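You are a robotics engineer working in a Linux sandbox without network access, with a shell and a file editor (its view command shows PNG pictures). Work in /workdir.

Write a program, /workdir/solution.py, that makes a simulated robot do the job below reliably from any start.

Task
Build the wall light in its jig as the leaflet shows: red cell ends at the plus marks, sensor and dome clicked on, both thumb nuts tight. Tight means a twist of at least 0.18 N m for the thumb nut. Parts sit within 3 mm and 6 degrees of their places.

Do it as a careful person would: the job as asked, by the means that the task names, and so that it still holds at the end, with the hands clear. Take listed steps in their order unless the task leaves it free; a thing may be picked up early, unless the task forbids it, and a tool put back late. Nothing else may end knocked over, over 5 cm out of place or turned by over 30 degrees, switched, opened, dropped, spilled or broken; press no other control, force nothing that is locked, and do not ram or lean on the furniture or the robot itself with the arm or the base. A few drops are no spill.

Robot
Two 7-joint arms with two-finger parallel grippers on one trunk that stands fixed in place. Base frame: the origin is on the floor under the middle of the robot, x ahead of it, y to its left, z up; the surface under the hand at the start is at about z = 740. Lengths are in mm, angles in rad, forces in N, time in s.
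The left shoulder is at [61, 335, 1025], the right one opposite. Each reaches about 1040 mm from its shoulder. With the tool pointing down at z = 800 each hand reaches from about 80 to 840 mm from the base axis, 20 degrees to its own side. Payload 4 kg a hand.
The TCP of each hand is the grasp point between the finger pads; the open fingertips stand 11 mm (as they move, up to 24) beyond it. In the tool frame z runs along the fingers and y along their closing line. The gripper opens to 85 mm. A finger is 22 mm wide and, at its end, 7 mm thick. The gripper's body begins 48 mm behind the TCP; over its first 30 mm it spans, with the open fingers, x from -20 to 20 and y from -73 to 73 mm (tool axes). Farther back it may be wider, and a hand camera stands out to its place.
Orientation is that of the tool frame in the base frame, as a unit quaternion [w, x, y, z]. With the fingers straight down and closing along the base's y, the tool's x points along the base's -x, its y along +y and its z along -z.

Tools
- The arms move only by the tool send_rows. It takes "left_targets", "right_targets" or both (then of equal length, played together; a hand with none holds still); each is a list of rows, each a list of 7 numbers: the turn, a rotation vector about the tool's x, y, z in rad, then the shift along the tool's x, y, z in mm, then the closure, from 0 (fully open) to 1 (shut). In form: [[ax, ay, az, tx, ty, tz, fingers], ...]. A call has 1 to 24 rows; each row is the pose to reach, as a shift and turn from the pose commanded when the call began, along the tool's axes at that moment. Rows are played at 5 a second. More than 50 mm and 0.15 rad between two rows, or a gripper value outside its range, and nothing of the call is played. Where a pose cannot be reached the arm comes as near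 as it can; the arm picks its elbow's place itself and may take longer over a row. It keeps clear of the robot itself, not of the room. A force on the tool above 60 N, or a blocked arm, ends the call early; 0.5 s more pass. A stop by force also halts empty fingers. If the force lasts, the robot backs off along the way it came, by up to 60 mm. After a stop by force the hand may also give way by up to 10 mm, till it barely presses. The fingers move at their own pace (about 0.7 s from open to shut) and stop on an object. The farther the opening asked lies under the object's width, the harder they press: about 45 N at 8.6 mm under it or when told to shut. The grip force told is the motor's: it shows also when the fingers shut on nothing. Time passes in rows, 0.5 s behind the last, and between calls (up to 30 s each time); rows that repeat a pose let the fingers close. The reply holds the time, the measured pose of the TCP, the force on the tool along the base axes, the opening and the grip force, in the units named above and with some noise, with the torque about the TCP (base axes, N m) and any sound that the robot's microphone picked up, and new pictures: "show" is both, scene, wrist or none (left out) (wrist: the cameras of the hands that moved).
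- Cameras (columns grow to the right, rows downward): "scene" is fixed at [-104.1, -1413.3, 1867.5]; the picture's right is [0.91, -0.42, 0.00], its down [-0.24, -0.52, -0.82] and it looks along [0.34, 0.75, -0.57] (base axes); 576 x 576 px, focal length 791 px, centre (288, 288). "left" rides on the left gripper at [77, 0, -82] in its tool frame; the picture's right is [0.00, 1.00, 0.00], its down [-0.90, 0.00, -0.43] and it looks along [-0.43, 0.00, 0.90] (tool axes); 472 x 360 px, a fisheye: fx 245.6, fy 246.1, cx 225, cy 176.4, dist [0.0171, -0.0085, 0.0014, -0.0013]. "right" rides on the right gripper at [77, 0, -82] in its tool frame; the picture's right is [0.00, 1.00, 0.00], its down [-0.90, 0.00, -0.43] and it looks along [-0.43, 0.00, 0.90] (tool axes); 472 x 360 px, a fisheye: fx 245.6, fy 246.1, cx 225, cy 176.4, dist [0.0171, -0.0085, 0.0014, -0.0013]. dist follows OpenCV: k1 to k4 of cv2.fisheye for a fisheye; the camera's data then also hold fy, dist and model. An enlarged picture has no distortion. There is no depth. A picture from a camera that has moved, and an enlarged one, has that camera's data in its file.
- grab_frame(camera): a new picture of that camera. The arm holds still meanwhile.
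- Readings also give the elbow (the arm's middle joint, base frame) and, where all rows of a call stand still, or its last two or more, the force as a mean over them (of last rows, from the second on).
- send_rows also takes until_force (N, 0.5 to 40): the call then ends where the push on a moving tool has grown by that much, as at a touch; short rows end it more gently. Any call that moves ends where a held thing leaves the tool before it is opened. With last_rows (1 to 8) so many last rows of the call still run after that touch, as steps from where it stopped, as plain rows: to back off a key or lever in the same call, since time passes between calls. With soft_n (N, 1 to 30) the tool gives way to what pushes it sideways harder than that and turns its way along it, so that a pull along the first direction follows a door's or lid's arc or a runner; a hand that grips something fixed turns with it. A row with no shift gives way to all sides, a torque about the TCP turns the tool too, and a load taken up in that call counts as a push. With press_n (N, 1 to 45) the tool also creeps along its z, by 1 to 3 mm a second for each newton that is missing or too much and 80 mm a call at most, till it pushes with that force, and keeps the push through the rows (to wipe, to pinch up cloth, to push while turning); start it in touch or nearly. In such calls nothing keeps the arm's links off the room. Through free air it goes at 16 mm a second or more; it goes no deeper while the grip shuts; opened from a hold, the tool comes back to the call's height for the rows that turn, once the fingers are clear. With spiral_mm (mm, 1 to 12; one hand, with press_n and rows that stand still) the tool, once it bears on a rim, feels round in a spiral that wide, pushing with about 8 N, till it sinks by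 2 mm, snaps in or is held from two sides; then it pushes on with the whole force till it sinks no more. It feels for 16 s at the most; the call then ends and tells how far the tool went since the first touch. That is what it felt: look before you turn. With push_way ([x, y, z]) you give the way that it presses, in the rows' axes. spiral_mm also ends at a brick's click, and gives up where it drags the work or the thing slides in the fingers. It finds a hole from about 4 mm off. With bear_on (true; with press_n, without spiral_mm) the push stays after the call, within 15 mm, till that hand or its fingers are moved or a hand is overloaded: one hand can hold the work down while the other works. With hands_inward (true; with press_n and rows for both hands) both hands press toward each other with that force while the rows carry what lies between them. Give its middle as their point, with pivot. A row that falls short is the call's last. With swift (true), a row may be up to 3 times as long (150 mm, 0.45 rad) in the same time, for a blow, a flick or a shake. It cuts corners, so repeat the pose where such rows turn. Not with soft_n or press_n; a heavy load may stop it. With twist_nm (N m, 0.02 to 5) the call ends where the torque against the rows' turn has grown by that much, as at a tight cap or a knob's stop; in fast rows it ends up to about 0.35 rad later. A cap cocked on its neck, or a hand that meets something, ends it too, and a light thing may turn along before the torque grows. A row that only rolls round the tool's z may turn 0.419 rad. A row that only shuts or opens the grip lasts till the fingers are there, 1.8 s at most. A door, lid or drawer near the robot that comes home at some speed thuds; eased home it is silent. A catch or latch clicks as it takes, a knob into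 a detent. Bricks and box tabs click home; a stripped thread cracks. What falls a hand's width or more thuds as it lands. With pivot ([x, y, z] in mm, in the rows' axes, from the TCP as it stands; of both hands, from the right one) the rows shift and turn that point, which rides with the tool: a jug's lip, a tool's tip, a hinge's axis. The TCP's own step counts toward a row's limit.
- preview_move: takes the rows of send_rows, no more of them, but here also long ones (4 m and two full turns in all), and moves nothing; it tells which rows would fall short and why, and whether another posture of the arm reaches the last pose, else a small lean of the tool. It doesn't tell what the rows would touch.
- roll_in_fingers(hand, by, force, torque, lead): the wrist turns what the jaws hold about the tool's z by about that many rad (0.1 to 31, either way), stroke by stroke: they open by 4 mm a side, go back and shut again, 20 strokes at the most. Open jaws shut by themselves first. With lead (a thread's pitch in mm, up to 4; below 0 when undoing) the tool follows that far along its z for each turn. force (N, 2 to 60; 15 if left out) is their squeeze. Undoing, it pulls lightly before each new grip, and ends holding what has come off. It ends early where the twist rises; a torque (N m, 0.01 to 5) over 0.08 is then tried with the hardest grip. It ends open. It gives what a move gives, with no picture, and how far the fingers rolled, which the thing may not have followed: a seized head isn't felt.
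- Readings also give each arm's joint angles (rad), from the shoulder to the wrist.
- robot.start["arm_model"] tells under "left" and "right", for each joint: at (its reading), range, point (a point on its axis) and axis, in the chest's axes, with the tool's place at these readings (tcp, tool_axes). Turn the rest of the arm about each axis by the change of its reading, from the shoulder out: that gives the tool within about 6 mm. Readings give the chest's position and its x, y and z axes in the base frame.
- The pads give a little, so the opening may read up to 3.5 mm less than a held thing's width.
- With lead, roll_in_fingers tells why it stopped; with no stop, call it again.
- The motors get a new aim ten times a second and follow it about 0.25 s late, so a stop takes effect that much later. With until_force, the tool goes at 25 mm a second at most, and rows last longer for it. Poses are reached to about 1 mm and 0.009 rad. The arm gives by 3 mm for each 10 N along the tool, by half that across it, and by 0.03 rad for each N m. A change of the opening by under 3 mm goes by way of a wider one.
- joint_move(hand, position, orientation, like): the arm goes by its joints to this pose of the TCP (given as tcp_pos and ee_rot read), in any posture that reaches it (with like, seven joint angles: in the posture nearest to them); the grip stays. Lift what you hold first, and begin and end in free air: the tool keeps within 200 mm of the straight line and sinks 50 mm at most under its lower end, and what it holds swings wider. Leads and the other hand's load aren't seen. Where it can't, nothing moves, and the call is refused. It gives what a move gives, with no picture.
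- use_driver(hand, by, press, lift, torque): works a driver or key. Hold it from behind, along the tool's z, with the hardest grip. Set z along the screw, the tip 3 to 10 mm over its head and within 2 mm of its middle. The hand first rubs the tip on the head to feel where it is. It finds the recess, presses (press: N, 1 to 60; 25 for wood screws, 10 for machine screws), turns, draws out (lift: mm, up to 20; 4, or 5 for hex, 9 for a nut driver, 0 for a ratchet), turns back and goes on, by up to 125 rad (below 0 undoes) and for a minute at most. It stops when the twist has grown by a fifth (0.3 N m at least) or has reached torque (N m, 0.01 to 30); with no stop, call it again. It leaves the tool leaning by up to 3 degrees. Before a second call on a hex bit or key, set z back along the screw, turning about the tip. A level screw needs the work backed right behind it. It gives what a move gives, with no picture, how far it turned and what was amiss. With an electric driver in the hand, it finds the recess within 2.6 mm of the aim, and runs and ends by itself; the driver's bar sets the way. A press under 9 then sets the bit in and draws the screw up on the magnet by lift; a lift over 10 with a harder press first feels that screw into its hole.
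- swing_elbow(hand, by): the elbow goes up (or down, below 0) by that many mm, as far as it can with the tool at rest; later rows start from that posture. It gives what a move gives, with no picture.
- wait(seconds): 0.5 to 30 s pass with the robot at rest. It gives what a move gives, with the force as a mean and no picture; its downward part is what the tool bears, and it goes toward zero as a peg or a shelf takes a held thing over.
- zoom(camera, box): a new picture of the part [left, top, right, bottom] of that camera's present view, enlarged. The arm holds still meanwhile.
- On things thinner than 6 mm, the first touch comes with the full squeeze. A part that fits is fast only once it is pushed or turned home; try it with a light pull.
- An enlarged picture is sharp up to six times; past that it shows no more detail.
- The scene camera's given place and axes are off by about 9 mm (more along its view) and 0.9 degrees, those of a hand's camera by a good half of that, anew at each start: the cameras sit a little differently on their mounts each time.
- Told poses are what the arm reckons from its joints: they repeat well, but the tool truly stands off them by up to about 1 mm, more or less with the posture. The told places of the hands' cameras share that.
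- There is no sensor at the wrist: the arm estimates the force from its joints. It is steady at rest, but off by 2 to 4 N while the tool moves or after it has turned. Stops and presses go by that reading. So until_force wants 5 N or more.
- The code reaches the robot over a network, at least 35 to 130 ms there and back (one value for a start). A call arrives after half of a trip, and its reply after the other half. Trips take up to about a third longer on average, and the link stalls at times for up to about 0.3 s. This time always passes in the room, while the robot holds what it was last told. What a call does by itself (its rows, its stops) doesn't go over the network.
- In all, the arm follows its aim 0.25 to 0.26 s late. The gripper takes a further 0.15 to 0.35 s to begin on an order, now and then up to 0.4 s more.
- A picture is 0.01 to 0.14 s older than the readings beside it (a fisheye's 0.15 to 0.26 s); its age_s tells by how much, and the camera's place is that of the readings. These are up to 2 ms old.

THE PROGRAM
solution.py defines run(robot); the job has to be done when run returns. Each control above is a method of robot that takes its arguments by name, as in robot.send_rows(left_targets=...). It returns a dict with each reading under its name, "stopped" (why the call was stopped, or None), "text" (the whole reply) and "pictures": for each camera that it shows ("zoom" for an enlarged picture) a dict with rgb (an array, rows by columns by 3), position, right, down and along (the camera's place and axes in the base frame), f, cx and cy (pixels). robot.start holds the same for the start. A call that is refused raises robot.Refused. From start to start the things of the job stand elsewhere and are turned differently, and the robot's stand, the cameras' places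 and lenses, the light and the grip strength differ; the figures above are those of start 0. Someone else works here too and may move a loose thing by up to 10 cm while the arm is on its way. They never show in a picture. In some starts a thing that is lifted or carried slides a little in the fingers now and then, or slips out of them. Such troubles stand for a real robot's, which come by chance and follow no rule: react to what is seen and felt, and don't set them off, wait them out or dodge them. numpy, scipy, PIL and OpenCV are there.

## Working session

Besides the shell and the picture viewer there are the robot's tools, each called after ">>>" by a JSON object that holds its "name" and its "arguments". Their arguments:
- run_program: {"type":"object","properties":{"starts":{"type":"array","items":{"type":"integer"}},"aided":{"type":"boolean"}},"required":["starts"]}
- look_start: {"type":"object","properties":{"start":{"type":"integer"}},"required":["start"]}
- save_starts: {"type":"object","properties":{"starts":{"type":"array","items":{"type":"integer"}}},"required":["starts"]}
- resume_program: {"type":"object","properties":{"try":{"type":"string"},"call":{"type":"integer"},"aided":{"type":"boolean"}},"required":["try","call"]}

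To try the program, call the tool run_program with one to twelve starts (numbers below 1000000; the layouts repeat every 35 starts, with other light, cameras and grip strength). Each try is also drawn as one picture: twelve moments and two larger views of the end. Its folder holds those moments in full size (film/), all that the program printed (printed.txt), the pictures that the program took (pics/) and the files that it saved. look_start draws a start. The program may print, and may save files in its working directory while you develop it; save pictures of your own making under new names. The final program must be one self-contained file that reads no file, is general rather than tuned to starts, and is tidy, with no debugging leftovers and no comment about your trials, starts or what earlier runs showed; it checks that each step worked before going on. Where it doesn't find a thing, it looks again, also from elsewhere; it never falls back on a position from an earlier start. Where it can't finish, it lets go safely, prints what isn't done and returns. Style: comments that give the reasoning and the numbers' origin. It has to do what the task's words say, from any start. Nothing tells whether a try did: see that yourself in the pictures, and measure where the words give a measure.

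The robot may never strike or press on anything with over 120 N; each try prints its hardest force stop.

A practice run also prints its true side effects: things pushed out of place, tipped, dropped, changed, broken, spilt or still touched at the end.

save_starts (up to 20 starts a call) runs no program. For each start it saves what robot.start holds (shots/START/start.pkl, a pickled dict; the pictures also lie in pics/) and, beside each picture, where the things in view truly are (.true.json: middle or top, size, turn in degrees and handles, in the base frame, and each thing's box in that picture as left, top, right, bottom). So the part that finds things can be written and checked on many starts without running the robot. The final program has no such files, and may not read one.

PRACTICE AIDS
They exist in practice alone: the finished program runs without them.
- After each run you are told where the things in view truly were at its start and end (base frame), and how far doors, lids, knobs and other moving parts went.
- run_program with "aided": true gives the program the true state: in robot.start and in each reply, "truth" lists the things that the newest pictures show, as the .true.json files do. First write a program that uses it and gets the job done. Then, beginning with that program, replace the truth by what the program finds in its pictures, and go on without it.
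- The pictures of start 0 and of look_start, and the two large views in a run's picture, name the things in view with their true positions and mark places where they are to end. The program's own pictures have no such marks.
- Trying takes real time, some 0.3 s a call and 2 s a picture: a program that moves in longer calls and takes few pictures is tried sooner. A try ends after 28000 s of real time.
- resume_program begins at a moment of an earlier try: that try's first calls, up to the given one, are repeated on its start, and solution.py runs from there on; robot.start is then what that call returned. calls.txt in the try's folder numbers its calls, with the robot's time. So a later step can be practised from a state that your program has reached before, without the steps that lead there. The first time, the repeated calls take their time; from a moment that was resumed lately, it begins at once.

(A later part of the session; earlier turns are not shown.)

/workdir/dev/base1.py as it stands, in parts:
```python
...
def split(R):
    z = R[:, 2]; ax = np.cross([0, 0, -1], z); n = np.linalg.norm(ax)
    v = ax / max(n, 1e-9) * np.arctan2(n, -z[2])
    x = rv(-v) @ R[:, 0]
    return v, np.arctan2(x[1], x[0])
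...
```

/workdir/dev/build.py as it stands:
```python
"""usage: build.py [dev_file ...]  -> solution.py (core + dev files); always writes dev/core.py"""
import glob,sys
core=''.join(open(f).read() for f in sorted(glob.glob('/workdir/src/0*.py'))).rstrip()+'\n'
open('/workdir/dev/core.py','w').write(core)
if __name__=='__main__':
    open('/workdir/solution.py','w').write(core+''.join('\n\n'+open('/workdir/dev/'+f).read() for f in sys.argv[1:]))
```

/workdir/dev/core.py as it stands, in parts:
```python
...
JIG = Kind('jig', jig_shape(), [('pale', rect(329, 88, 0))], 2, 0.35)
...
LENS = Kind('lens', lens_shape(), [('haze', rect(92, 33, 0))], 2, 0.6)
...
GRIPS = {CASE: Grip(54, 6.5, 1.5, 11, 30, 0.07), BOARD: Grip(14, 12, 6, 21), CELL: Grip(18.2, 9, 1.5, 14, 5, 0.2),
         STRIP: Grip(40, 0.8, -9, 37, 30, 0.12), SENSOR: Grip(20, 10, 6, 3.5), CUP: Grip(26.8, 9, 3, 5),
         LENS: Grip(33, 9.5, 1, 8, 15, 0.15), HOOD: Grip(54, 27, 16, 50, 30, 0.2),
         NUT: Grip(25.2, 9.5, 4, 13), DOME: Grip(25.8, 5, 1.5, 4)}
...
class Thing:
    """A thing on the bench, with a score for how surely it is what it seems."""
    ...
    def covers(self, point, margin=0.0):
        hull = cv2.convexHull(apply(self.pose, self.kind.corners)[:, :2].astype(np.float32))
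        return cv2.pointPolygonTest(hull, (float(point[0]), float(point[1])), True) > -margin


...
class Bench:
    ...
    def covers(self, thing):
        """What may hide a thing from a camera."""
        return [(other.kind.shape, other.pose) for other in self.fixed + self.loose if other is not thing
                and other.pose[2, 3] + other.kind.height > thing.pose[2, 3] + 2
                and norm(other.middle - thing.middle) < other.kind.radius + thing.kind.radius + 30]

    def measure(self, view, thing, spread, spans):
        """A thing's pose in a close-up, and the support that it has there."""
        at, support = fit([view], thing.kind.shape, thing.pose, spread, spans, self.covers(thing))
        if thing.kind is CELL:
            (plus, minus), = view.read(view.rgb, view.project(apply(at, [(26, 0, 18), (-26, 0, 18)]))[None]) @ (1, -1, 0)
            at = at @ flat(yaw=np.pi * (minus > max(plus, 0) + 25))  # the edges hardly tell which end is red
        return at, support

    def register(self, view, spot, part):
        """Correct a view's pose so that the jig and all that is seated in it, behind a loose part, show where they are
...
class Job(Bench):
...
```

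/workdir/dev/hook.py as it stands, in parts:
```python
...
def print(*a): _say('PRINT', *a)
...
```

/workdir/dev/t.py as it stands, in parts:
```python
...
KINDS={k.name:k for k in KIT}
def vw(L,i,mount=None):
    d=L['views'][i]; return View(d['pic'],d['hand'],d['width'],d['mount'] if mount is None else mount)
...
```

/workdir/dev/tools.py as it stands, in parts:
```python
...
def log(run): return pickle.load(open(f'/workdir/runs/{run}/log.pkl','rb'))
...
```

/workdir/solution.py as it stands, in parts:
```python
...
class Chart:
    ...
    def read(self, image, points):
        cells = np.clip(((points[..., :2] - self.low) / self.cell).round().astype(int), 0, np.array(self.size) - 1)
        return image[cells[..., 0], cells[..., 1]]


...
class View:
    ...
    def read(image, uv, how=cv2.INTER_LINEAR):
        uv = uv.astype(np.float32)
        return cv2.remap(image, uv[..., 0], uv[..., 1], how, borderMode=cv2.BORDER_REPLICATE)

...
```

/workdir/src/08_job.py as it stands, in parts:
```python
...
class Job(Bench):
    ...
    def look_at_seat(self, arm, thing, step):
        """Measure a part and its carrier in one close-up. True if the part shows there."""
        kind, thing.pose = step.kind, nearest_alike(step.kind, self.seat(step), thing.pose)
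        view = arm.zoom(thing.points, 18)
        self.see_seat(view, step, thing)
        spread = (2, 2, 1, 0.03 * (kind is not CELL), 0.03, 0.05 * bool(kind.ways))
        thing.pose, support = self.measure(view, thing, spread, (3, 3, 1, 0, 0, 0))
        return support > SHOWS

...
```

View /workdir/tmp/m.png

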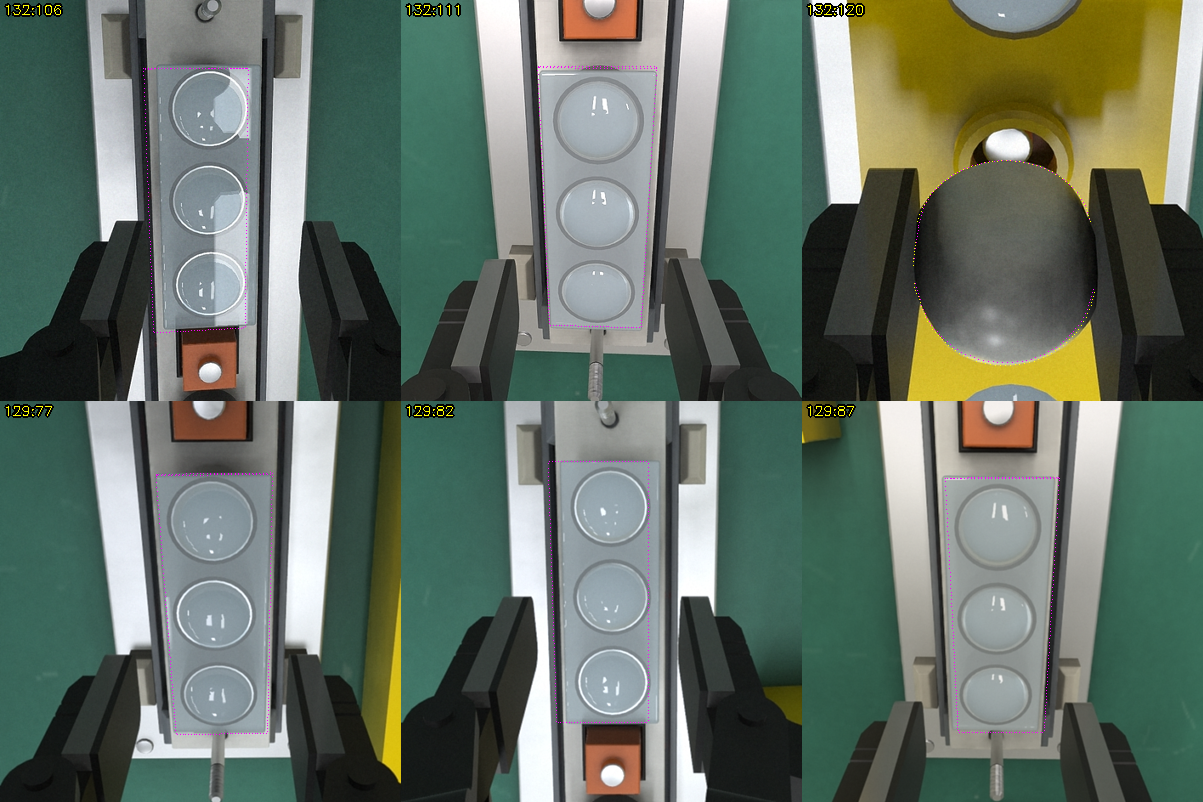

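```bash
cd /workdir/dev; sed -n '/^class View/,/^def search/p' ../src/03_vision.py; cat t.py; sed -n '/^def vw/,/^def /p' tools.py
```

```text
class View:
    """A picture from a hand camera, with the tool's pose and opening and the camera's pose on the tool."""

    def __init__(self, picture, hand, width, mount):
        self.hand, self.width, self.pose = hand, width, hand @ mount
        self.rgb = np.asarray(picture['rgb'], np.float32)
        self.focal = np.array([picture['f'], picture.get('fy', picture['f'])])
        self.centre = np.array([picture['cx'], picture['cy']])
        self.fisheye = picture['dist'] if picture.get('model') == 'fisheye' else None
        # The square root evens out the grain, so that edges between dark faces count too.
        self.tones = cv2.GaussianBlur(np.sqrt(self.rgb + 8) * 16, (0, 0), 0.8)

    def pixels(self, q):
        """Where points given in the camera's frame show."""
        if self.fisheye is None:
            return q[..., :2] / np.maximum(q[..., 2:], 1e-3) * self.focal + self.centre
        r = norm(q[..., :2], axis=-1, keepdims=True) + 1e-9
        t = np.minimum(np.arctan2(r, q[..., 2:]), 1.5)
        return q[..., :2] / r * t * np.polyval([*self.fisheye[::-1], 1], t * t) * self.focal + self.centre

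    def project(self, points):
        return self.pixels(apply(inv(self.pose), points))

    def scale(self, points):
        """Pixels to a mm at these points."""
        return self.focal[0] / np.median(norm(points - self.pose[:3, 3], axis=-1))

    def at_height(self, at, z):
        """A measured pose moved to its known height along the line from the camera to the pads,
        since along that line both the camera's place and a thing's distance are least sure."""
        line = (self.hand @ PAD_SIDE - self.pose)[:3, 3]
        return pose(line * (z - at[2, 3]) / line[2]) @ at

    def shows(self, points, covers=()):
        """Which points are in the picture and not behind the hand or one of the covers (shape, pose)."""
        uv = self.project(points)
        clear = (uv > 3).all(1) & (uv < np.array(self.rgb.shape[1::-1]) - 4).all(1)
        if self.fisheye is not None:
            clear &= norm((uv - self.centre) / self.focal, axis=1) < 1.05  # the lens ends here
        for shape, at in [(hand_shape(round(self.width)), self.hand), *covers]:
            back = inv(at)
            clear[clear] = ~shape.hides(apply(back, points[clear]), apply(back, self.pose[:3, 3]))
        return clear

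    def outline(self, shape, at, covers=()):
        edges = shape.outline(apply(inv(at), self.pose[:3, 3]))
        return edges[self.shows(apply(at, edges[:, 0]), covers)]

    @staticmethod
    def read(image, uv, how=cv2.INTER_LINEAR):
        uv = uv.astype(np.float32)
        return cv2.remap(image, uv[..., 0], uv[..., 1], how, borderMode=cv2.BORDER_REPLICATE)

    def levelled(self, spot, half, cell):
        """This view as a camera in the same place would have it looking straight down, cut to a square round
        a spot. In it a thing keeps its looks as it moves sideways."""
        chart, eye = Chart(spot - half, spot + half, cell), self.pose[:3, 3]
        row, column = (eye[:2] - chart.low) / cell
        smooth = cv2.GaussianBlur(self.rgb, (0, 0), 0.4 * cell * self.scale(spot))
        picture = dict(rgb=self.read(smooth, self.project(chart.points(spot[2]))),
                       f=(eye[2] - spot[2]) / cell, cx=column, cy=row)
        return View(picture, self.hand, self.width, inv(self.hand) @ pose(eye, [[0, 1, 0], [1, 0, 0], [0, 0, -1]]))

    def trace(self, edges, seen_at):
        """Pixels and directions of the edges of a shape whose pose in the camera's frame is seen_at."""
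        uv = self.pixels(apply(seen_at, edges[:, 0]))
        return uv, unit(self.pixels(apply(seen_at, edges[:, 0] + 0.1 * edges[:, 1])) - uv)

    def mat(self):
        """The colour of the bench's green mat in this picture, if it shows."""
        r, g, b = self.rgb.transpose(2, 0, 1)
        green = (g > 1.3 * r + 5) & (g > b)
        return np.median(self.rgb[green], 0) if green.mean() > 0.02 else None

    def grain(self):
        """The way the edges run at each pixel, doubled; near 1 long at a clear edge."""
        gx, gy = (cv2.Sobel(self.tones, -1, a, 1 - a, scale=1 / 8) for a in (1, 0))
        xx, yy, xy = (gx * gx).sum(2), (gy * gy).sum(2), (gx * gy).sum(2)
        field = np.dstack([yy - xx, -2 * xy]) / (cv2.dilate(xx + yy, None) + 9)[..., None]
        field[[0, -1]] = field[:, [0, -1]] = 0
        return field

    def discount(self, known):
        """Take out of the grain what known things (shape, pose) account for, lest it support something else."""
        field = np.zeros_like(self.grain)
        for k, (shape, at) in enumerate(known):
            radius = int(1.2 * self.scale(at[:3, 3]) + 1)
            for uv, way in zip(*self.trace(self.outline(shape, at, known[:k] + known[k + 1:]), inv(self.pose) @ at)):
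                cv2.circle(field, uv.round().astype(int).tolist(), radius, doubled(way).tolist(), -1)
        self.grain -= field * (field * self.grain).sum(2, keepdims=True).clip(0)

    def support(self, edges, poses, blur=0.0):
        """For each pose, how well edges in the picture run along these edges: 0 by chance, 1 at best."""
        field = cv2.GaussianBlur(self.grain, (0, 0), blur) if blur else self.grain
        uv, way = self.trace(edges, inv(self.pose) @ poses)
        return (self.read(field, uv) * doubled(way)).sum(-1).mean(-1)

    def match(self, edges, seen_at, reach):
        """Search across each edge for the picture's edge: its pixels, the normals, and weights."""
        uv, way = self.trace(edges, seen_at)
        across = way[:, ::-1] * [1, -1]
        steps = np.arange(-np.ceil(reach) - 1.5, np.ceil(reach) + 1.6, 0.5)
        line = uv[:, None] + steps[:, None] * across[:, None]
        profile = sum(self.read(self.tones, line + a * way[:, None], cv2.INTER_CUBIC) for a in (-1.5, 0, 1.5)) / 3
        slope = norm(profile[:, 2:] - profile[:, :-2], axis=2)
        before, here, after, steps = slope[:, :-2], slope[:, 1:-1], slope[:, 2:], steps[2:-2]
        peaks = np.where((here >= before) & (here > after), here, 0)
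        best = np.argmax(peaks / (peaks + 8) * np.exp(-1.1 * (steps / reach) ** 2), 1)
        before, here, after = (a[np.arange(len(best)), best] for a in (before, peaks, after))
        offset = steps[best] + np.clip(0.25 * (after - before) / np.maximum(2 * here - before - after, 1e-6), -1, 1)
        return uv + offset[:, None] * across, across, here ** 2 / (here ** 2 + 25)


def adjust(sights, spread, reaches, start=None):
    """Robust least squares on edges. A sight is (view, edges, function from the unknowns to the shape's
    pose in the camera's frame); `spread` is how far each unknown is expected to be off zero."""
    spread = np.array(spread, float)
    x = np.zeros(len(spread)) if start is None else np.array(start, float)
    free = np.flatnonzero(spread)
    for reach in reaches:
        matches = [view.match(edges, seen_at(x), reach) for view, edges, seen_at in sights]

        def misses(y):
            return np.concatenate([((view.pixels(apply(seen_at(y), edges[:, 0])) - uv) * across).sum(1)
                                   for (view, edges, seen_at), (uv, across, _) in zip(sights, matches)])
        miss, trust = misses(x), np.concatenate([m[2] for m in matches])
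        slopes = np.array([(misses(x + 1e-3 * np.diag(spread)[k]) - miss) / 1e-3 for k in free]).T
        step = np.zeros(len(free))
        for _ in range(6):
            # Neighbouring points err alike, so ten of them count as one.
            weight = 0.1 * trust / (1 + ((miss + slopes @ step) / (reach / 3.5)) ** 2)
            step = -np.linalg.solve(slopes.T @ (slopes * weight[:, None]) + np.eye(len(free)),
                                    slopes.T @ (weight * miss) + x[free] / spread[free])
        x[free] += step * spread[free]
    return x


def nudges(six):
    poses = np.tile(np.eye(4), (len(six), 1, 1))
    poses[:, :3, 3], poses[:, :3, :3] = six[:, :3], Rotation.from_rotvec(six[:, 3:]).as_matrix()
    return poses


def search(seen, guess, spans):
import build
from core import *
import core, pickle, time, sys, json
from tools import log, truth, mont
np.set_printoptions(suppress=True, precision=3, linewidth=200)
S12=(0,1,3,6,9,10,13,18,23,26,27,32)
def oldview(d,m=None): return View(d,pose(d['tp'],d['tR']),d['w'],NOM if m is None else m)
def draw(v,items,scale=1,crop=None):
    im=cv2.resize(np.ascontiguousarray(v.rgb[:,:,::-1]).astype(np.uint8),None,fx=scale,fy=scale,interpolation=cv2.INTER_CUBIC)
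    for k,(sh,at,*cov) in enumerate(items):
        e=v.outline(sh,at,*cov)
        for u in (v.project(apply(at,e[:,0]))+.5)*scale-.5:
            if 0<=u[0]<im.shape[1]-1 and 0<=u[1]<im.shape[0]-1: im[int(round(u[1])),int(round(u[0]))]=[(255,0,255),(0,255,255),(0,0,255)][k%3]
    return im
NOM=pose([77,0,-82],Rotation.from_matrix(np.array([[0,1,0],[-.903,0,-.43],[-.43,0,.903]]).T).as_matrix())
def padfix(d): return mount_from_pads(oldview(d))
KINDS={k.name:k for k in KIT}
def vw(L,i,mount=None):
    d=L['views'][i]; return View(d['pic'],d['hand'],d['width'],d['mount'] if mount is None else mount)
def covers_of(f):
    j=Job.__new__(Job); j.fixed=[Thing(KINDS[n],p) for n,p in f['others']]; j.loose=[]; return j.covers(Thing(KINDS[f['kind']],f['guess']))
def showviews(run,ids,cols=4,scale=1,out='/workdir/tmp/m.png',marks=True):
    L=log(run); ims=[]
    for i in ids: ims.append(draw(vw(L,i),[(KINDS[f['kind']].shape,f['at'],covers_of(f)) for f in L['fits'] if f['view']==i and marks],scale))
    mont(ims,cols,out,1,[str(i) for i in ids])
class Replay:
    class Refused(Exception): pass
    def __init__(s,run): L=log(run); s.start=L['start']; s.calls=list(L['calls'])
    def __getattr__(s,n):
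        def g(**k):
            m,_,r=s.calls.pop(0); assert m==n,(m,n); return r
        return g
```

```bash
cd /workdir/dev; cat > t51.py <<'E'
from t import *
import glob
res={}
for d in sorted(glob.glob('../runs/05[012]_start*')):
    run=d.split('/')[-1]; L=log(run)
    for f in L['fits']:
        if f['kind']=='lens' and f['spans'] is not None and tuple(f['spans'])==(3,3,1,0,0,0):
            j=Job.__new__(Job); al=[Thing(KINDS[n],p) for n,p in f['others']]; jig=next(t for t in al if t.kind is JIG)
            j.fixed=[t for t in al if jig.covers(t.middle) or t.kind not in GRIPS]; j.loose=[t for t in al if t not in j.fixed]
            th=Thing(LENS,f['guess']); v=vw(L,f['view']); j.register(v,f['guess'][:3,3],th)
            for name,sp in (('old',(3,3,1,0,0,0)),('y1',(3,1,1,0,0,0)),('y.7',(2,.7,1,0,0,0))):
                at,m=j.measure(v,th,f['spread'],sp); res.setdefault(name,[]).append([*(inv(f['guess'])@at)[:3,3],m])
for k,r in res.items():
    r=np.array(r); print(k,len(r),r.min(0),r.max(0),r.std(0),np.sort(r[:,3])[:5], np.sort(abs(r[:,1]))[-6:])
E
python t51.py
```

```text
old 78 [-1.097 -2.311 -0.967  0.522] [1.937 2.891 0.955 0.737] [0.714 0.933 0.402 0.049] [0.522 0.532 0.547 0.547 0.548] [1.477 1.567 1.592 2.311 2.851 2.891]
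y1 78 [-1.104 -1.463 -0.944  0.522] [1.937 1.294 0.811 0.736] [0.707 0.709 0.391 0.05 ] [0.522 0.53  0.544 0.546 0.55 ] [1.288 1.294 1.302 1.326 1.385 1.463]
y.7 78 [-1.223 -1.463 -0.944  0.449] [1.933 1.146 0.811 0.737] [0.704 0.634 0.378 0.056] [0.449 0.452 0.52  0.521 0.531] [1.146 1.22  1.287 1.323 1.381 1.463]
```

```bash
cd /workdir; python - <<'E'
p='src/08_job.py'
s=open(p).read()
a="""        thing.pose, support = self.measure(view, thing, spread, (3, 3, 1, 0, 0, 0))
"""
b="""        across = 1 if kind is LENS else 3  # the strip's dark edge, 3 mm beside a lens's own, would be taken for it
        thing.pose, support = self.measure(view, thing, spread, (3, across, 1, 0, 0, 0))
"""
assert a in s
open(p,'w').write(s.replace(a,b))
E
cp -r src src_v2_053; cd dev; python build.py hook.py; cd ..; python -c "import ast;ast.parse(open('solution.py').read())"; df -h . | tail -1
```

```text
/dev/vda        252G   14G   68G  18% /
```

>>> {"name": "run_program", "arguments": {"starts": [136,137,138,139,140,141,142,143,144,145,146,147]}}

```text
start 136: the program ran to its end; ended at 927 s after 337 calls; force stops 0; side effects: none; picture: runs/053_start136/film.png
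truly, at the start (base frame, mm): back case middle [695.0, 248.0, 771.0], turned -92.0 degrees; light hood middle [676.0, -61.0, 761.0], turned -93.0 degrees; lamp strip middle [770.0, 176.0, 755.0], turned -92.0 degrees; lithium cell middle [653.0, 388.0, 749.0], turned -70.0 degrees; lithium cell middle [422.0, 331.0, 749.0], turned 59.0 degrees; lithium cell middle [504.0, 246.0, 749.0], turned 74.0 degrees; driver board middle [390.0, 408.0, 749.0], turned -33.0 degrees; reflector cup middle [634.0, -256.0, 748.0], turned -113.0 degrees; reflector cup middle [594.0, -131.0, 748.0], turned -62.0 degrees; reflector cup middle [370.0, -208.0, 748.0], turned 132.0 degrees; reflector cup middle [425.0, 31.0, 748.0], turned -75.0 degrees; reflector cup middle [774.0, -211.0, 748.0], turned -165.0 degrees; reflector cup middle [488.0, 76.0, 748.0], turned -8.0 degrees; triple lens middle [768.0, -128.0, 745.0], turned -92.0 degrees; triple lens middle [567.0, -226.0, 745.0], turned 83.0 degrees; sensor block middle [868.0, 349.0, 749.0], turned 113.0 degrees
truly, at the end (base frame, mm): back case middle [583.0, 90.0, 777.0], turned -90.0 degrees; light hood middle [584.0, 90.0, 779.0], turned -90.0 degrees; triple lens middle [585.0, 25.0, 786.0], turned -90.0 degrees; triple lens middle [584.0, 155.0, 786.0], turned 91.0 degrees; sensor dome middle [584.0, 90.0, 805.0], turned 0.0 degrees; thumb nut middle [583.0, 217.0, 803.0], turned -133.0 degrees; thumb nut middle [584.0, -37.0, 803.0], turned 112.0 degrees; lower shell middle [563.0, -591.0, 751.0], turned -90.0 degrees; plug block middle [643.0, -520.0, 750.0], turned -90.0 degrees; torch battery middle [648.0, -590.0, 752.0], turned -90.0 degrees

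start 137: the program ran to its end; ended at 917 s after 333 calls; force stops 0; side effects: none; picture: runs/053_start137/film.png
truly, at the start (base frame, mm): back case middle [632.0, 202.0, 771.0], turned -84.0 degrees; light hood middle [643.0, -140.0, 761.0], turned -90.0 degrees; lamp strip middle [715.0, 140.0, 755.0], turned -90.0 degrees; lithium cell middle [466.0, 418.0, 749.0], turned -146.0 degrees; lithium cell middle [472.0, 311.0, 753.0], turned -94.0 degrees; lithium cell middle [375.0, 140.0, 749.0], turned -75.0 degrees; driver board middle [454.0, 162.0, 749.0], turned 17.0 degrees; reflector cup middle [422.0, -1.0, 748.0], turned -18.0 degrees; reflector cup middle [416.0, -217.0, 748.0], turned 142.0 degrees; reflector cup middle [342.0, -194.0, 748.0], turned -127.0 degrees; reflector cup middle [436.0, 71.0, 748.0], turned 157.0 degrees; reflector cup middle [571.0, -244.0, 748.0], turned 34.0 degrees; reflector cup middle [721.0, -315.0, 748.0], turned -18.0 degrees; triple lens middle [714.0, -93.0, 745.0], turned -89.0 degrees; triple lens middle [650.0, -366.0, 745.0], turned -3.0 degrees; sensor block middle [792.0, 303.0, 749.0], turned -25.0 degrees
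truly, at the end (base frame, mm): back case middle [533.0, 40.0, 777.0], turned -90.0 degrees; light hood middle [533.0, 40.0, 779.0], turned -90.0 degrees; lamp strip middle [533.0, 41.0, 774.0], turned -90.0 degrees; lithium cell middle [533.0, 122.0, 759.0], turned -90.0 degrees; lithium cell middle [533.0, 53.0, 759.0], turned -90.0 degrees; reflector cup middle [534.0, 105.0, 781.0], turned -19.0 degrees; reflector cup middle [534.0, 136.0, 781.0], turned 141.0 degrees; reflector cup middle [534.0, 75.0, 781.0], turned 96.0 degrees; triple lens middle [534.0, 105.0, 786.0], turned -91.0 degrees; triple lens middle [534.0, -24.0, 786.0], turned -90.0 degrees; sensor block middle [533.0, 41.0, 782.0], turned 0.0 degrees; sensor dome middle [533.0, 40.0, 805.0], turned 63.0 degrees; thumb nut middle [534.0, 167.0, 803.0], turned 95.0 degrees; thumb nut middle [532.0, -87.0, 803.0], turned 12.0 degrees; plug block middle [593.0, -570.0, 750.0], turned -90.0 degrees; lower shell middle [513.0, -641.0, 751.0], turned -90.0 degrees

start 138: the program ran to its end; ended at 836 s after 267 calls; force stops 0; side effects: none; picture: runs/053_start138/film.png
truly, at the start (base frame, mm): back case middle [635.0, 206.0, 771.0], turned -86.0 degrees; light hood middle [644.0, -150.0, 761.0], turned -91.0 degrees; lamp strip middle [715.0, 140.0, 755.0], turned -90.0 degrees; lithium cell middle [531.0, 510.0, 749.0], turned 49.0 degrees; lithium cell middle [590.0, 333.0, 749.0], turned -86.0 degrees; lithium cell middle [508.0, 266.0, 753.0], turned 0.0 degrees; driver board middle [351.0, 260.0, 749.0], turned -169.0 degrees; reflector cup middle [417.0, -47.0, 748.0], turned -129.0 degrees; reflector cup middle [422.0, -361.0, 748.0], turned -141.0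 degrees; reflector cup middle [402.0, 69.0, 748.0], turned 46.0 degrees; reflector cup middle [499.0, -299.0, 748.0], turned -74.0 degrees; reflector cup middle [853.0, -299.0, 748.0], turned 159.0 degrees; reflector cup middle [397.0, -159.0, 748.0], turned -94.0 degrees; triple lens middle [713.0, -123.0, 745.0], turned -82.0 degrees; triple lens middle [309.0, -219.0, 745.0], turned -154.0 degrees; sensor block middle [752.0, 313.0, 749.0], turned -90.0 degrees
truly, at the end (base frame, mm): back case middle [533.0, 41.0, 777.0], turned -90.0 degrees; light hood middle [533.0, 40.0, 779.0], turned -90.0 degrees; lamp strip middle [533.0, 41.0, 774.0], turned -90.0 degrees; lithium cell middle [533.0, 54.0, 759.0], turned -90.0 degrees; lithium cell middle [533.0, -15.0, 759.0], turned -90.0 degrees; lithium cell middle [532.0, 123.0, 759.0], turned -90.0 degrees; driver board middle [533.0, -65.0, 759.0], turned -90.0 degrees; reflector cup middle [532.0, 138.0, 781.0], turned 46.0 degrees; triple lens middle [533.0, 106.0, 786.0], turned -90.0 degrees; triple lens middle [534.0, -24.0, 786.0], turned -90.0 degrees; sensor block middle [533.0, 41.0, 782.0], turned -90.0 degrees; sensor dome middle [533.0, 40.0, 805.0], turned -150.0 degrees; thumb nut middle [532.0, 168.0, 803.0], turned 58.0 degrees; thumb nut middle [533.0, -86.0, 803.0], turned 51.0 degrees; plug block middle [593.0, -570.0, 750.0], turned -90.0 degrees; lower shell middle [513.0, -641.0, 751.0], turned -90.0 degrees

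start 139: the program ran to its end; ended at 913 s after 311 calls; force stops 0; side effects: none; picture: runs/053_start139/film.png
truly, at the start (base frame, mm): back case middle [696.0, 221.0, 771.0], turned -88.0 degrees; light hood middle [694.0, -144.0, 761.0], turned -91.0 degrees; lamp strip middle [765.0, 140.0, 755.0], turned -90.0 degrees; lithium cell middle [601.0, 370.0, 753.0], turned -160.0 degrees; lithium cell middle [558.0, 314.0, 753.0], turned 0.0 degrees; lithium cell middle [604.0, 222.0, 749.0], turned 170.0 degrees; driver board middle [831.0, 384.0, 749.0], turned 97.0 degrees; reflector cup middle [769.0, -227.0, 748.0], turned 123.0 degrees; reflector cup middle [367.0, -70.0, 748.0], turned 19.0 degrees; reflector cup middle [475.0, -240.0, 748.0], turned -70.0 degrees; reflector cup middle [586.0, -360.0, 748.0], turned -54.0 degrees; reflector cup middle [507.0, -28.0, 748.0], turned 117.0 degrees; reflector cup middle [453.0, -319.0, 748.0], turned 91.0 degrees; triple lens middle [774.0, -108.0, 745.0], turned -106.0 degrees; triple lens middle [588.0, -183.0, 745.0], turned 74.0 degrees; sensor block middle [686.0, 526.0, 749.0], turned 10.0 degrees
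truly, at the end (base frame, mm): back case middle [583.0, 40.0, 777.0], turned -90.0 degrees; light hood middle [583.0, 40.0, 779.0], turned -90.0 degrees; lamp strip middle [583.0, 40.0, 774.0], turned -90.0 degrees; lithium cell middle [583.0, 54.0, 759.0], turned -90.0 degrees; lithium cell middle [582.0, 122.0, 759.0], turned -90.0 degrees; reflector cup middle [583.0, 104.0, 781.0], turned 19.0 degrees; reflector cup middle [583.0, -56.0, 781.0], turned 148.0 degrees; reflector cup middle [583.0, -25.0, 781.0], turned 121.0 degrees; triple lens middle [584.0, 104.0, 786.0], turned -90.0 degrees; triple lens middle [583.0, -24.0, 786.0], turned 90.0 degrees; thumb nut middle [583.0, -87.0, 803.0], turned -111.0 degrees; lower shell middle [563.0, -641.0, 751.0], turned -90.0 degrees; plug block middle [643.0, -570.0, 750.0], turned -90.0 degrees; torch battery middle [648.0, -640.0, 752.0], turned -90.0 degrees

start 140: the program ran to its end; ended at 955 s after 343 calls; force stops 0; side effects: none; picture: runs/053_start140/film.png
truly, at the start (base frame, mm): back case middle [540.0, 354.0, 771.0], turned -172.0 degrees; light hood middle [621.0, -162.0, 761.0], turned 94.0 degrees; lamp strip middle [715.0, 40.0, 755.0], turned -90.0 degrees; lithium cell middle [448.0, 264.0, 752.0], turned -6.0 degrees; lithium cell middle [335.0, 121.0, 749.0], turned -101.0 degrees; lithium cell middle [502.0, 125.0, 749.0], turned -23.0 degrees; driver board middle [428.0, 71.0, 749.0], turned -73.0 degrees; reflector cup middle [381.0, -140.0, 748.0], turned -136.0 degrees; reflector cup middle [406.0, -336.0, 748.0], turned -172.0 degrees; reflector cup middle [444.0, -424.0, 748.0], turned 35.0 degrees; reflector cup middle [377.0, -77.0, 748.0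], turned -151.0 degrees; reflector cup middle [453.0, -118.0, 748.0], turned -147.0 degrees; reflector cup middle [306.0, -114.0, 748.0], turned -46.0 degrees; triple lens middle [714.0, -196.0, 745.0], turned -86.0 degrees; triple lens middle [849.0, -365.0, 745.0], turned 91.0 degrees; sensor block middle [627.0, 102.0, 749.0], turned -118.0 degrees
truly, at the end (base frame, mm): back case middle [533.0, -60.0, 777.0], turned -90.0 degrees; light hood middle [534.0, -61.0, 779.0], turned 90.0 degrees; lamp strip middle [534.0, -61.0, 774.0], turned -90.0 degrees; lithium cell middle [534.0, -116.0, 759.0], turned -90.0 degrees; lithium cell middle [533.0, -47.0, 759.0], turned -90.0 degrees; lithium cell middle [533.0, 22.0, 759.0], turned -90.0 degrees; driver board middle [534.0, -166.0, 759.0], turned -90.0 degrees; reflector cup middle [534.0, -26.0, 781.0], turned -150.0 degrees; reflector cup middle [533.0, 36.0, 781.0], turned -118.0 degrees; triple lens middle [533.0, 4.0, 786.0], turned -90.0 degrees; triple lens middle [535.0, -125.0, 786.0], turned 90.0 degrees; sensor block middle [534.0, -61.0, 782.0], turned -90.0 degrees; sensor dome middle [534.0, -61.0, 805.0], turned 110.0 degrees; thumb nut middle [533.0, 67.0, 803.0], turned 172.0 degrees; thumb nut middle [534.0, -187.0, 803.0], turned -64.0 degrees; plug block middle [593.0, -670.0, 750.0], turned -90.0 degrees

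start 141: the program ran to its end; ended at 264 s after 139 calls; force stops 0; side effects: none; picture: runs/053_start141/film.png
truly, at the start (base frame, mm): back case middle [629.0, 338.0, 771.0], turned -87.0 degrees; light hood middle [637.0, -39.0, 761.0], turned -95.0 degrees; lamp strip middle [715.0, 240.0, 755.0], turned -90.0 degrees; lithium cell middle [385.0, 444.0, 749.0], turned 107.0 degrees; lithium cell middle [316.0, 258.0, 749.0], turned 172.0 degrees; lithium cell middle [345.0, 336.0, 749.0], turned 9.0 degrees; driver board middle [439.0, 260.0, 749.0], turned 152.0 degrees; reflector cup middle [568.0, -259.0, 748.0], turned -174.0 degrees; reflector cup middle [457.0, 44.0, 748.0], turned -90.0 degrees; reflector cup middle [555.0, -106.0, 748.0], turned 55.0 degrees; reflector cup middle [777.0, -156.0, 748.0], turned -5.0 degrees; reflector cup middle [391.0, -318.0, 748.0], turned 175.0 degrees; reflector cup middle [325.0, -84.0, 748.0], turned -124.0 degrees; triple lens middle [862.0, -145.0, 745.0], turned 156.0 degrees; triple lens middle [486.0, -108.0, 745.0], turned -91.0 degrees; sensor block middle [771.0, 440.0, 749.0], turned -108.0 degrees
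truly, at the end (base frame, mm): back case middle [533.0, 139.0, 777.0], turned -90.0 degrees; light hood middle [637.0, -39.0, 761.0], turned -95.0 degrees; lamp strip middle [715.0, 240.0, 755.0], turned -90.0 degrees; lithium cell middle [533.0, 83.0, 759.0], turned -90.0 degrees; lithium cell middle [316.0, 258.0, 749.0], turned 172.0 degrees; lithium cell middle [303.0, 405.0, 749.0], turned -48.0 degrees; driver board middle [534.0, 35.0, 759.0], turned 90.0 degrees; reflector cup middle [568.0, -259.0, 748.0], turned -174.0 degrees; reflector cup middle [457.0, 44.0, 748.0], turned -90.0 degrees; reflector cup middle [555.0, -106.0, 748.0], turned 55.0 degrees; reflector cup middle [777.0, -156.0, 748.0], turned -5.0 degrees; reflector cup middle [391.0, -318.0, 748.0], turned 175.0 degrees; reflector cup middle [325.0, -84.0, 748.0], turned -124.0 degrees; triple lens middle [862.0, -145.0, 745.0], turned 156.0 degrees; triple lens middle [486.0, -108.0, 745.0], turned -91.0 degrees; sensor block middle [771.0, 440.0, 749.0], turned -108.0 degrees

start 142: the program ran to its end; ended at 915 s after 318 calls; force stops 0; side effects: none; picture: runs/053_start142/film.png
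truly, at the start (base frame, mm): back case middle [633.0, 255.0, 771.0], turned -90.0 degrees; light hood middle [617.0, -85.0, 761.0], turned -102.0 degrees; lamp strip middle [715.0, 190.0, 755.0], turned -90.0 degrees; lithium cell middle [461.0, 507.0, 749.0], turned 149.0 degrees; lithium cell middle [508.0, 364.0, 753.0], turned 0.0 degrees; lithium cell middle [554.0, 288.0, 749.0], turned -168.0 degrees; driver board middle [710.0, 444.0, 749.0], turned 32.0 degrees; reflector cup middle [511.0, -366.0, 748.0], turned -137.0 degrees; reflector cup middle [820.0, -248.0, 748.0], turned 15.0 degrees; reflector cup middle [436.0, -269.0, 748.0], turned -107.0 degrees; reflector cup middle [501.0, -314.0, 748.0], turned 105.0 degrees; reflector cup middle [732.0, -220.0, 748.0], turned 120.0 degrees; reflector cup middle [678.0, -382.0, 748.0], turned -138.0 degrees; triple lens middle [731.0, -54.0, 745.0], turned 103.0 degrees; triple lens middle [365.0, -99.0, 745.0], turned -63.0 degrees; sensor block middle [663.0, 427.0, 749.0], turned 75.0 degrees
truly, at the end (base frame, mm): back case middle [532.0, 91.0, 777.0], turned -90.0 degrees; light hood middle [533.0, 91.0, 779.0], turned -90.0 degrees; lamp strip middle [532.0, 91.0, 774.0], turned -90.0 degrees; lithium cell middle [532.0, 105.0, 759.0], turned -90.0 degrees; lithium cell middle [532.0, 174.0, 759.0], turned -90.0 degrees; reflector cup middle [532.0, 156.0, 781.0], turned -106.0 degrees; triple lens middle [531.0, 157.0, 786.0], turned 91.0 degrees; triple lens middle [533.0, 27.0, 786.0], turned -89.0 degrees; sensor dome middle [533.0, 91.0, 805.0], turned -131.0 degrees; thumb nut middle [533.0, -36.0, 803.0], turned -120.0 degrees; thumb nut middle [532.0, 218.0, 803.0], turned 179.0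 degrees; lower shell middle [513.0, -591.0, 751.0], turned -90.0 degrees; plug block middle [593.0, -520.0, 750.0], turned -90.0 degrees; torch battery middle [598.0, -590.0, 752.0], turned -90.0 degrees

start 143: the program ran to its end; ended at 855 s after 269 calls; force stops 0; side effects: none; picture: runs/053_start143/film.png
truly, at the start (base frame, mm): back case middle [688.0, 304.0, 771.0], turned -89.0 degrees; light hood middle [683.0, -25.0, 761.0], turned -90.0 degrees; lamp strip middle [765.0, 240.0, 755.0], turned -90.0 degrees; lithium cell middle [590.0, 550.0, 749.0], turned -10.0 degrees; lithium cell middle [394.0, 284.0, 749.0], turned -120.0 degrees; lithium cell middle [503.0, 209.0, 749.0], turned -86.0 degrees; driver board middle [775.0, 564.0, 749.0], turned 157.0 degrees; reflector cup middle [331.0, -199.0, 748.0], turned -149.0 degrees; reflector cup middle [758.0, -26.0, 748.0], turned 31.0 degrees; reflector cup middle [619.0, -154.0, 748.0], turned -30.0 degrees; reflector cup middle [451.0, 119.0, 748.0], turned -64.0 degrees; reflector cup middle [742.0, -105.0, 748.0], turned -19.0 degrees; reflector cup middle [507.0, 67.0, 748.0], turned 46.0 degrees; triple lens middle [501.0, -122.0, 745.0], turned -166.0 degrees; triple lens middle [493.0, -302.0, 745.0], turned -21.0 degrees; sensor block middle [489.0, 558.0, 749.0], turned 92.0 degrees
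truly, at the end (base frame, mm): back case middle [583.0, 140.0, 777.0], turned -90.0 degrees; light hood middle [584.0, 140.0, 779.0], turned -90.0 degrees; lamp strip middle [584.0, 141.0, 774.0], turned -90.0 degrees; lithium cell middle [583.0, 154.0, 759.0], turned -90.0 degrees; lithium cell middle [583.0, 223.0, 759.0], turned -90.0 degrees; lithium cell middle [583.0, 85.0, 759.0], turned -90.0 degrees; driver board middle [584.0, 36.0, 759.0], turned 90.0 degrees; triple lens middle [583.0, 206.0, 786.0], turned -89.0 degrees; triple lens middle [585.0, 76.0, 786.0], turned -90.0 degrees; sensor dome middle [584.0, 140.0, 805.0], turned -69.0 degrees; thumb nut middle [583.0, 267.0, 803.0], turned -152.0 degrees; thumb nut middle [584.0, 13.0, 803.0], turned -149.0 degrees; lower shell middle [563.0, -541.0, 751.0], turned -90.0 degrees; plug block middle [643.0, -470.0, 750.0], turned -90.0 degrees; torch battery middle [648.0, -540.0, 752.0], turned -90.0 degrees

start 144: the program ran to its end; ended at 844 s after 279 calls; force stops 0; side effects: none; picture: runs/053_start144/film.png
truly, at the start (base frame, mm): back case middle [690.0, 186.0, 771.0], turned -86.0 degrees; light hood middle [694.0, -146.0, 761.0], turned -88.0 degrees; lamp strip middle [765.0, 90.0, 755.0], turned -90.0 degrees; lithium cell middle [440.0, 298.0, 749.0], turned 176.0 degrees; lithium cell middle [558.0, 264.0, 753.0], turned 0.0 degrees; lithium cell middle [366.0, 147.0, 749.0], turned 54.0 degrees; driver board middle [770.0, 304.0, 749.0], turned 51.0 degrees; reflector cup middle [480.0, -2.0, 748.0], turned 171.0 degrees; reflector cup middle [655.0, -342.0, 748.0], turned 43.0 degrees; reflector cup middle [651.0, -479.0, 748.0], turned -178.0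 degrees; reflector cup middle [507.0, -91.0, 748.0], turned 94.0 degrees; reflector cup middle [803.0, -328.0, 748.0], turned -79.0 degrees; reflector cup middle [502.0, -232.0, 748.0], turned 158.0 degrees; triple lens middle [764.0, -181.0, 745.0], turned -86.0 degrees; triple lens middle [725.0, -366.0, 745.0], turned -66.0 degrees; sensor block middle [469.0, 410.0, 749.0], turned 155.0 degrees
truly, at the end (base frame, mm): back case middle [583.0, -10.0, 777.0], turned -90.0 degrees; light hood middle [583.0, -10.0, 779.0], turned -90.0 degrees; lamp strip middle [583.0, -9.0, 774.0], turned -90.0 degrees; lithium cell middle [583.0, 4.0, 759.0], turned -90.0 degrees; lithium cell middle [583.0, -65.0, 759.0], turned -90.0 degrees; lithium cell middle [583.0, 73.0, 759.0], turned -90.0 degrees; driver board middle [583.0, -114.0, 759.0], turned 90.0 degrees; reflector cup middle [583.0, 87.0, 781.0], turned 171.0 degrees; reflector cup middle [583.0, -74.0, 781.0], turned 49.0 degrees; triple lens middle [584.0, -74.0, 786.0], turned -90.0 degrees; triple lens middle [583.0, 56.0, 786.0], turned -89.0 degrees; sensor dome middle [583.0, -10.0, 805.0], turned -160.0 degrees; thumb nut middle [584.0, 117.0, 803.0], turned 11.0 degrees; thumb nut middle [582.0, -137.0, 803.0], turned -158.0 degrees; lower shell middle [563.0, -691.0, 751.0], turned -90.0 degrees; plug block middle [643.0, -620.0, 750.0], turned -90.0 degrees

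start 145: the program ran to its end; ended at 836 s after 274 calls; force stops 0; side effects: none; picture: runs/053_start145/film.png
truly, at the start (base frame, mm): back case middle [637.0, 256.0, 771.0], turned -89.0 degrees; light hood middle [633.0, -125.0, 761.0], turned -90.0 degrees; lamp strip middle [712.0, 155.0, 755.0], turned -92.0 degrees; lithium cell middle [409.0, 459.0, 749.0], turned 1.0 degrees; lithium cell middle [542.0, 364.0, 753.0], turned 2.0 degrees; lithium cell middle [508.0, 266.0, 753.0], turned 0.0 degrees; driver board middle [579.0, 243.0, 749.0], turned 6.0 degrees; reflector cup middle [349.0, -31.0, 748.0], turned 61.0 degrees; reflector cup middle [301.0, -159.0, 748.0], turned 54.0 degrees; reflector cup middle [404.0, -128.0, 748.0], turned 166.0 degrees; reflector cup middle [434.0, 89.0, 748.0], turned -115.0 degrees; reflector cup middle [588.0, -368.0, 748.0], turned 68.0 degrees; reflector cup middle [546.0, -169.0, 748.0], turned 15.0 degrees; triple lens middle [519.0, -235.0, 745.0], turned -18.0 degrees; triple lens middle [710.0, -151.0, 745.0], turned -104.0 degrees; sensor block middle [440.0, 195.0, 749.0], turned -104.0 degrees
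truly, at the end (base frame, mm): back case middle [533.0, 39.0, 777.0], turned -90.0 degrees; light hood middle [534.0, 40.0, 779.0], turned -90.0 degrees; lamp strip middle [533.0, 39.0, 774.0], turned -90.0 degrees; lithium cell middle [533.0, 53.0, 759.0], turned -90.0 degrees; lithium cell middle [534.0, 122.0, 759.0], turned -90.0 degrees; lithium cell middle [533.0, -16.0, 759.0], turned -90.0 degrees; reflector cup middle [533.0, 135.0, 781.0], turned -115.0 degrees; triple lens middle [534.0, 104.0, 786.0], turned -90.0 degrees; sensor block middle [533.0, 39.0, 782.0], turned -90.0 degrees; thumb nut middle [533.0, 166.0, 803.0], turned -54.0 degrees; thumb nut middle [533.0, -88.0, 803.0], turned -64.0 degrees; plug block middle [593.0, -570.0, 750.0], turned -90.0 degrees; lower shell middle [513.0, -641.0, 751.0], turned -90.0 degrees; torch battery middle [598.0, -640.0, 752.0], turned -90.0 degrees

start 146: the program ran to its end; ended at 991 s after 356 calls; force stops 0; side effects: none; picture: runs/053_start146/film.png
truly, at the start (base frame, mm): back case middle [632.0, 239.0, 771.0], turned -90.0 degrees; light hood middle [609.0, -127.0, 761.0], turned 88.0 degrees; lamp strip middle [715.0, 140.0, 755.0], turned -90.0 degrees; lithium cell middle [386.0, 279.0, 749.0], turned 106.0 degrees; lithium cell middle [508.0, 314.0, 753.0], turned 0.0 degrees; lithium cell middle [510.0, 214.0, 749.0], turned 0.0 degrees; driver board middle [449.0, 451.0, 749.0], turned 110.0 degrees; reflector cup middle [587.0, -374.0, 748.0], turned -5.0 degrees; reflector cup middle [687.0, -47.0, 748.0], turned 142.0 degrees; reflector cup middle [692.0, -238.0, 748.0], turned -169.0 degrees; reflector cup middle [412.0, -57.0, 748.0], turned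 66.0 degrees; reflector cup middle [541.0, -317.0, 748.0], turned -131.0 degrees; reflector cup middle [817.0, -310.0, 748.0], turned 43.0 degrees; triple lens middle [424.0, 79.0, 745.0], turned 84.0 degrees; triple lens middle [689.0, -150.0, 745.0], turned 99.0 degrees; sensor block middle [447.0, 181.0, 749.0], turned 100.0 degrees
truly, at the end (base frame, mm): back case middle [533.0, 40.0, 777.0], turned -90.0 degrees; light hood middle [533.0, 41.0, 779.0], turned 90.0 degrees; lamp strip middle [532.0, 40.0, 774.0], turned -90.0 degrees; lithium cell middle [533.0, 54.0, 759.0], turned -90.0 degrees; lithium cell middle [533.0, -15.0, 759.0], turned -90.0 degrees; lithium cell middle [533.0, 123.0, 759.0], turned -90.0 degrees; driver board middle [533.0, -65.0, 759.0], turned 90.0 degrees; reflector cup middle [533.0, -25.0, 781.0], turned 142.0 degrees; triple lens middle [532.0, 106.0, 786.0], turned 90.0 degrees; triple lens middle [533.0, -24.0, 786.0], turned 90.0 degrees; sensor block middle [532.0, 40.0, 782.0], turned 90.0 degrees; sensor dome middle [533.0, 41.0, 805.0], turned -4.0 degrees; thumb nut middle [532.0, 167.0, 803.0], turned -45.0 degrees; thumb nut middle [533.0, -87.0, 803.0], turned 61.0 degrees; plug block middle [593.0, -570.0, 750.0], turned -90.0 degrees; lower shell middle [513.0, -641.0, 751.0], turned -90.0 degrees

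start 147: the program ran to its end; ended at 858 s after 278 calls; force stops 0; side effects: none; picture: runs/053_start147/film.png
truly, at the start (base frame, mm): back case middle [623.0, 182.0, 771.0], turned -86.0 degrees; light hood middle [624.0, -220.0, 761.0], turned -100.0 degrees; lamp strip middle [715.0, 90.0, 755.0], turned -90.0 degrees; lithium cell middle [343.0, 167.0, 749.0], turned 62.0 degrees; lithium cell middle [427.0, 248.0, 749.0], turned 179.0 degrees; lithium cell middle [339.0, 30.0, 749.0], turned -36.0 degrees; driver board middle [734.0, 295.0, 749.0], turned -100.0 degrees; reflector cup middle [370.0, 93.0, 748.0], turned 176.0 degrees; reflector cup middle [420.0, -62.0, 748.0], turned -134.0 degrees; reflector cup middle [330.0, -195.0, 748.0], turned -96.0 degrees; reflector cup middle [532.0, -328.0, 748.0], turned -99.0 degrees; reflector cup middle [455.0, -126.0, 748.0], turned -61.0 degrees; reflector cup middle [571.0, -431.0, 748.0], turned 71.0 degrees; triple lens middle [715.0, -163.0, 745.0], turned -86.0 degrees; triple lens middle [854.0, -316.0, 745.0], turned 132.0 degrees; sensor block middle [813.0, 352.0, 749.0], turned 68.0 degrees
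truly, at the end (base frame, mm): back case middle [533.0, -10.0, 777.0], turned -90.0 degrees; light hood middle [533.0, -11.0, 779.0], turned -90.0 degrees; lamp strip middle [532.0, -11.0, 774.0], turned -90.0 degrees; lithium cell middle [533.0, 72.0, 759.0], turned -90.0 degrees; lithium cell middle [533.0, 3.0, 759.0], turned -90.0 degrees; lithium cell middle [533.0, -66.0, 759.0], turned -90.0 degrees; driver board middle [533.0, -115.0, 759.0], turned -90.0 degrees; reflector cup middle [532.0, 85.0, 781.0], turned -139.0 degrees; triple lens middle [531.0, 54.0, 786.0], turned -90.0 degrees; triple lens middle [532.0, -75.0, 786.0], turned 90.0 degrees; sensor block middle [532.0, -11.0, 782.0], turned 90.0 degrees; sensor dome middle [533.0, -11.0, 805.0], turned 176.0 degrees; thumb nut middle [532.0, 117.0, 803.0], turned -80.0 degrees; thumb nut middle [533.0, -137.0, 803.0], turned -38.0 degrees; plug block middle [593.0, -620.0, 750.0], turned -90.0 degrees; lower shell middle [513.0, -691.0, 751.0], turned -90.0 degrees
```

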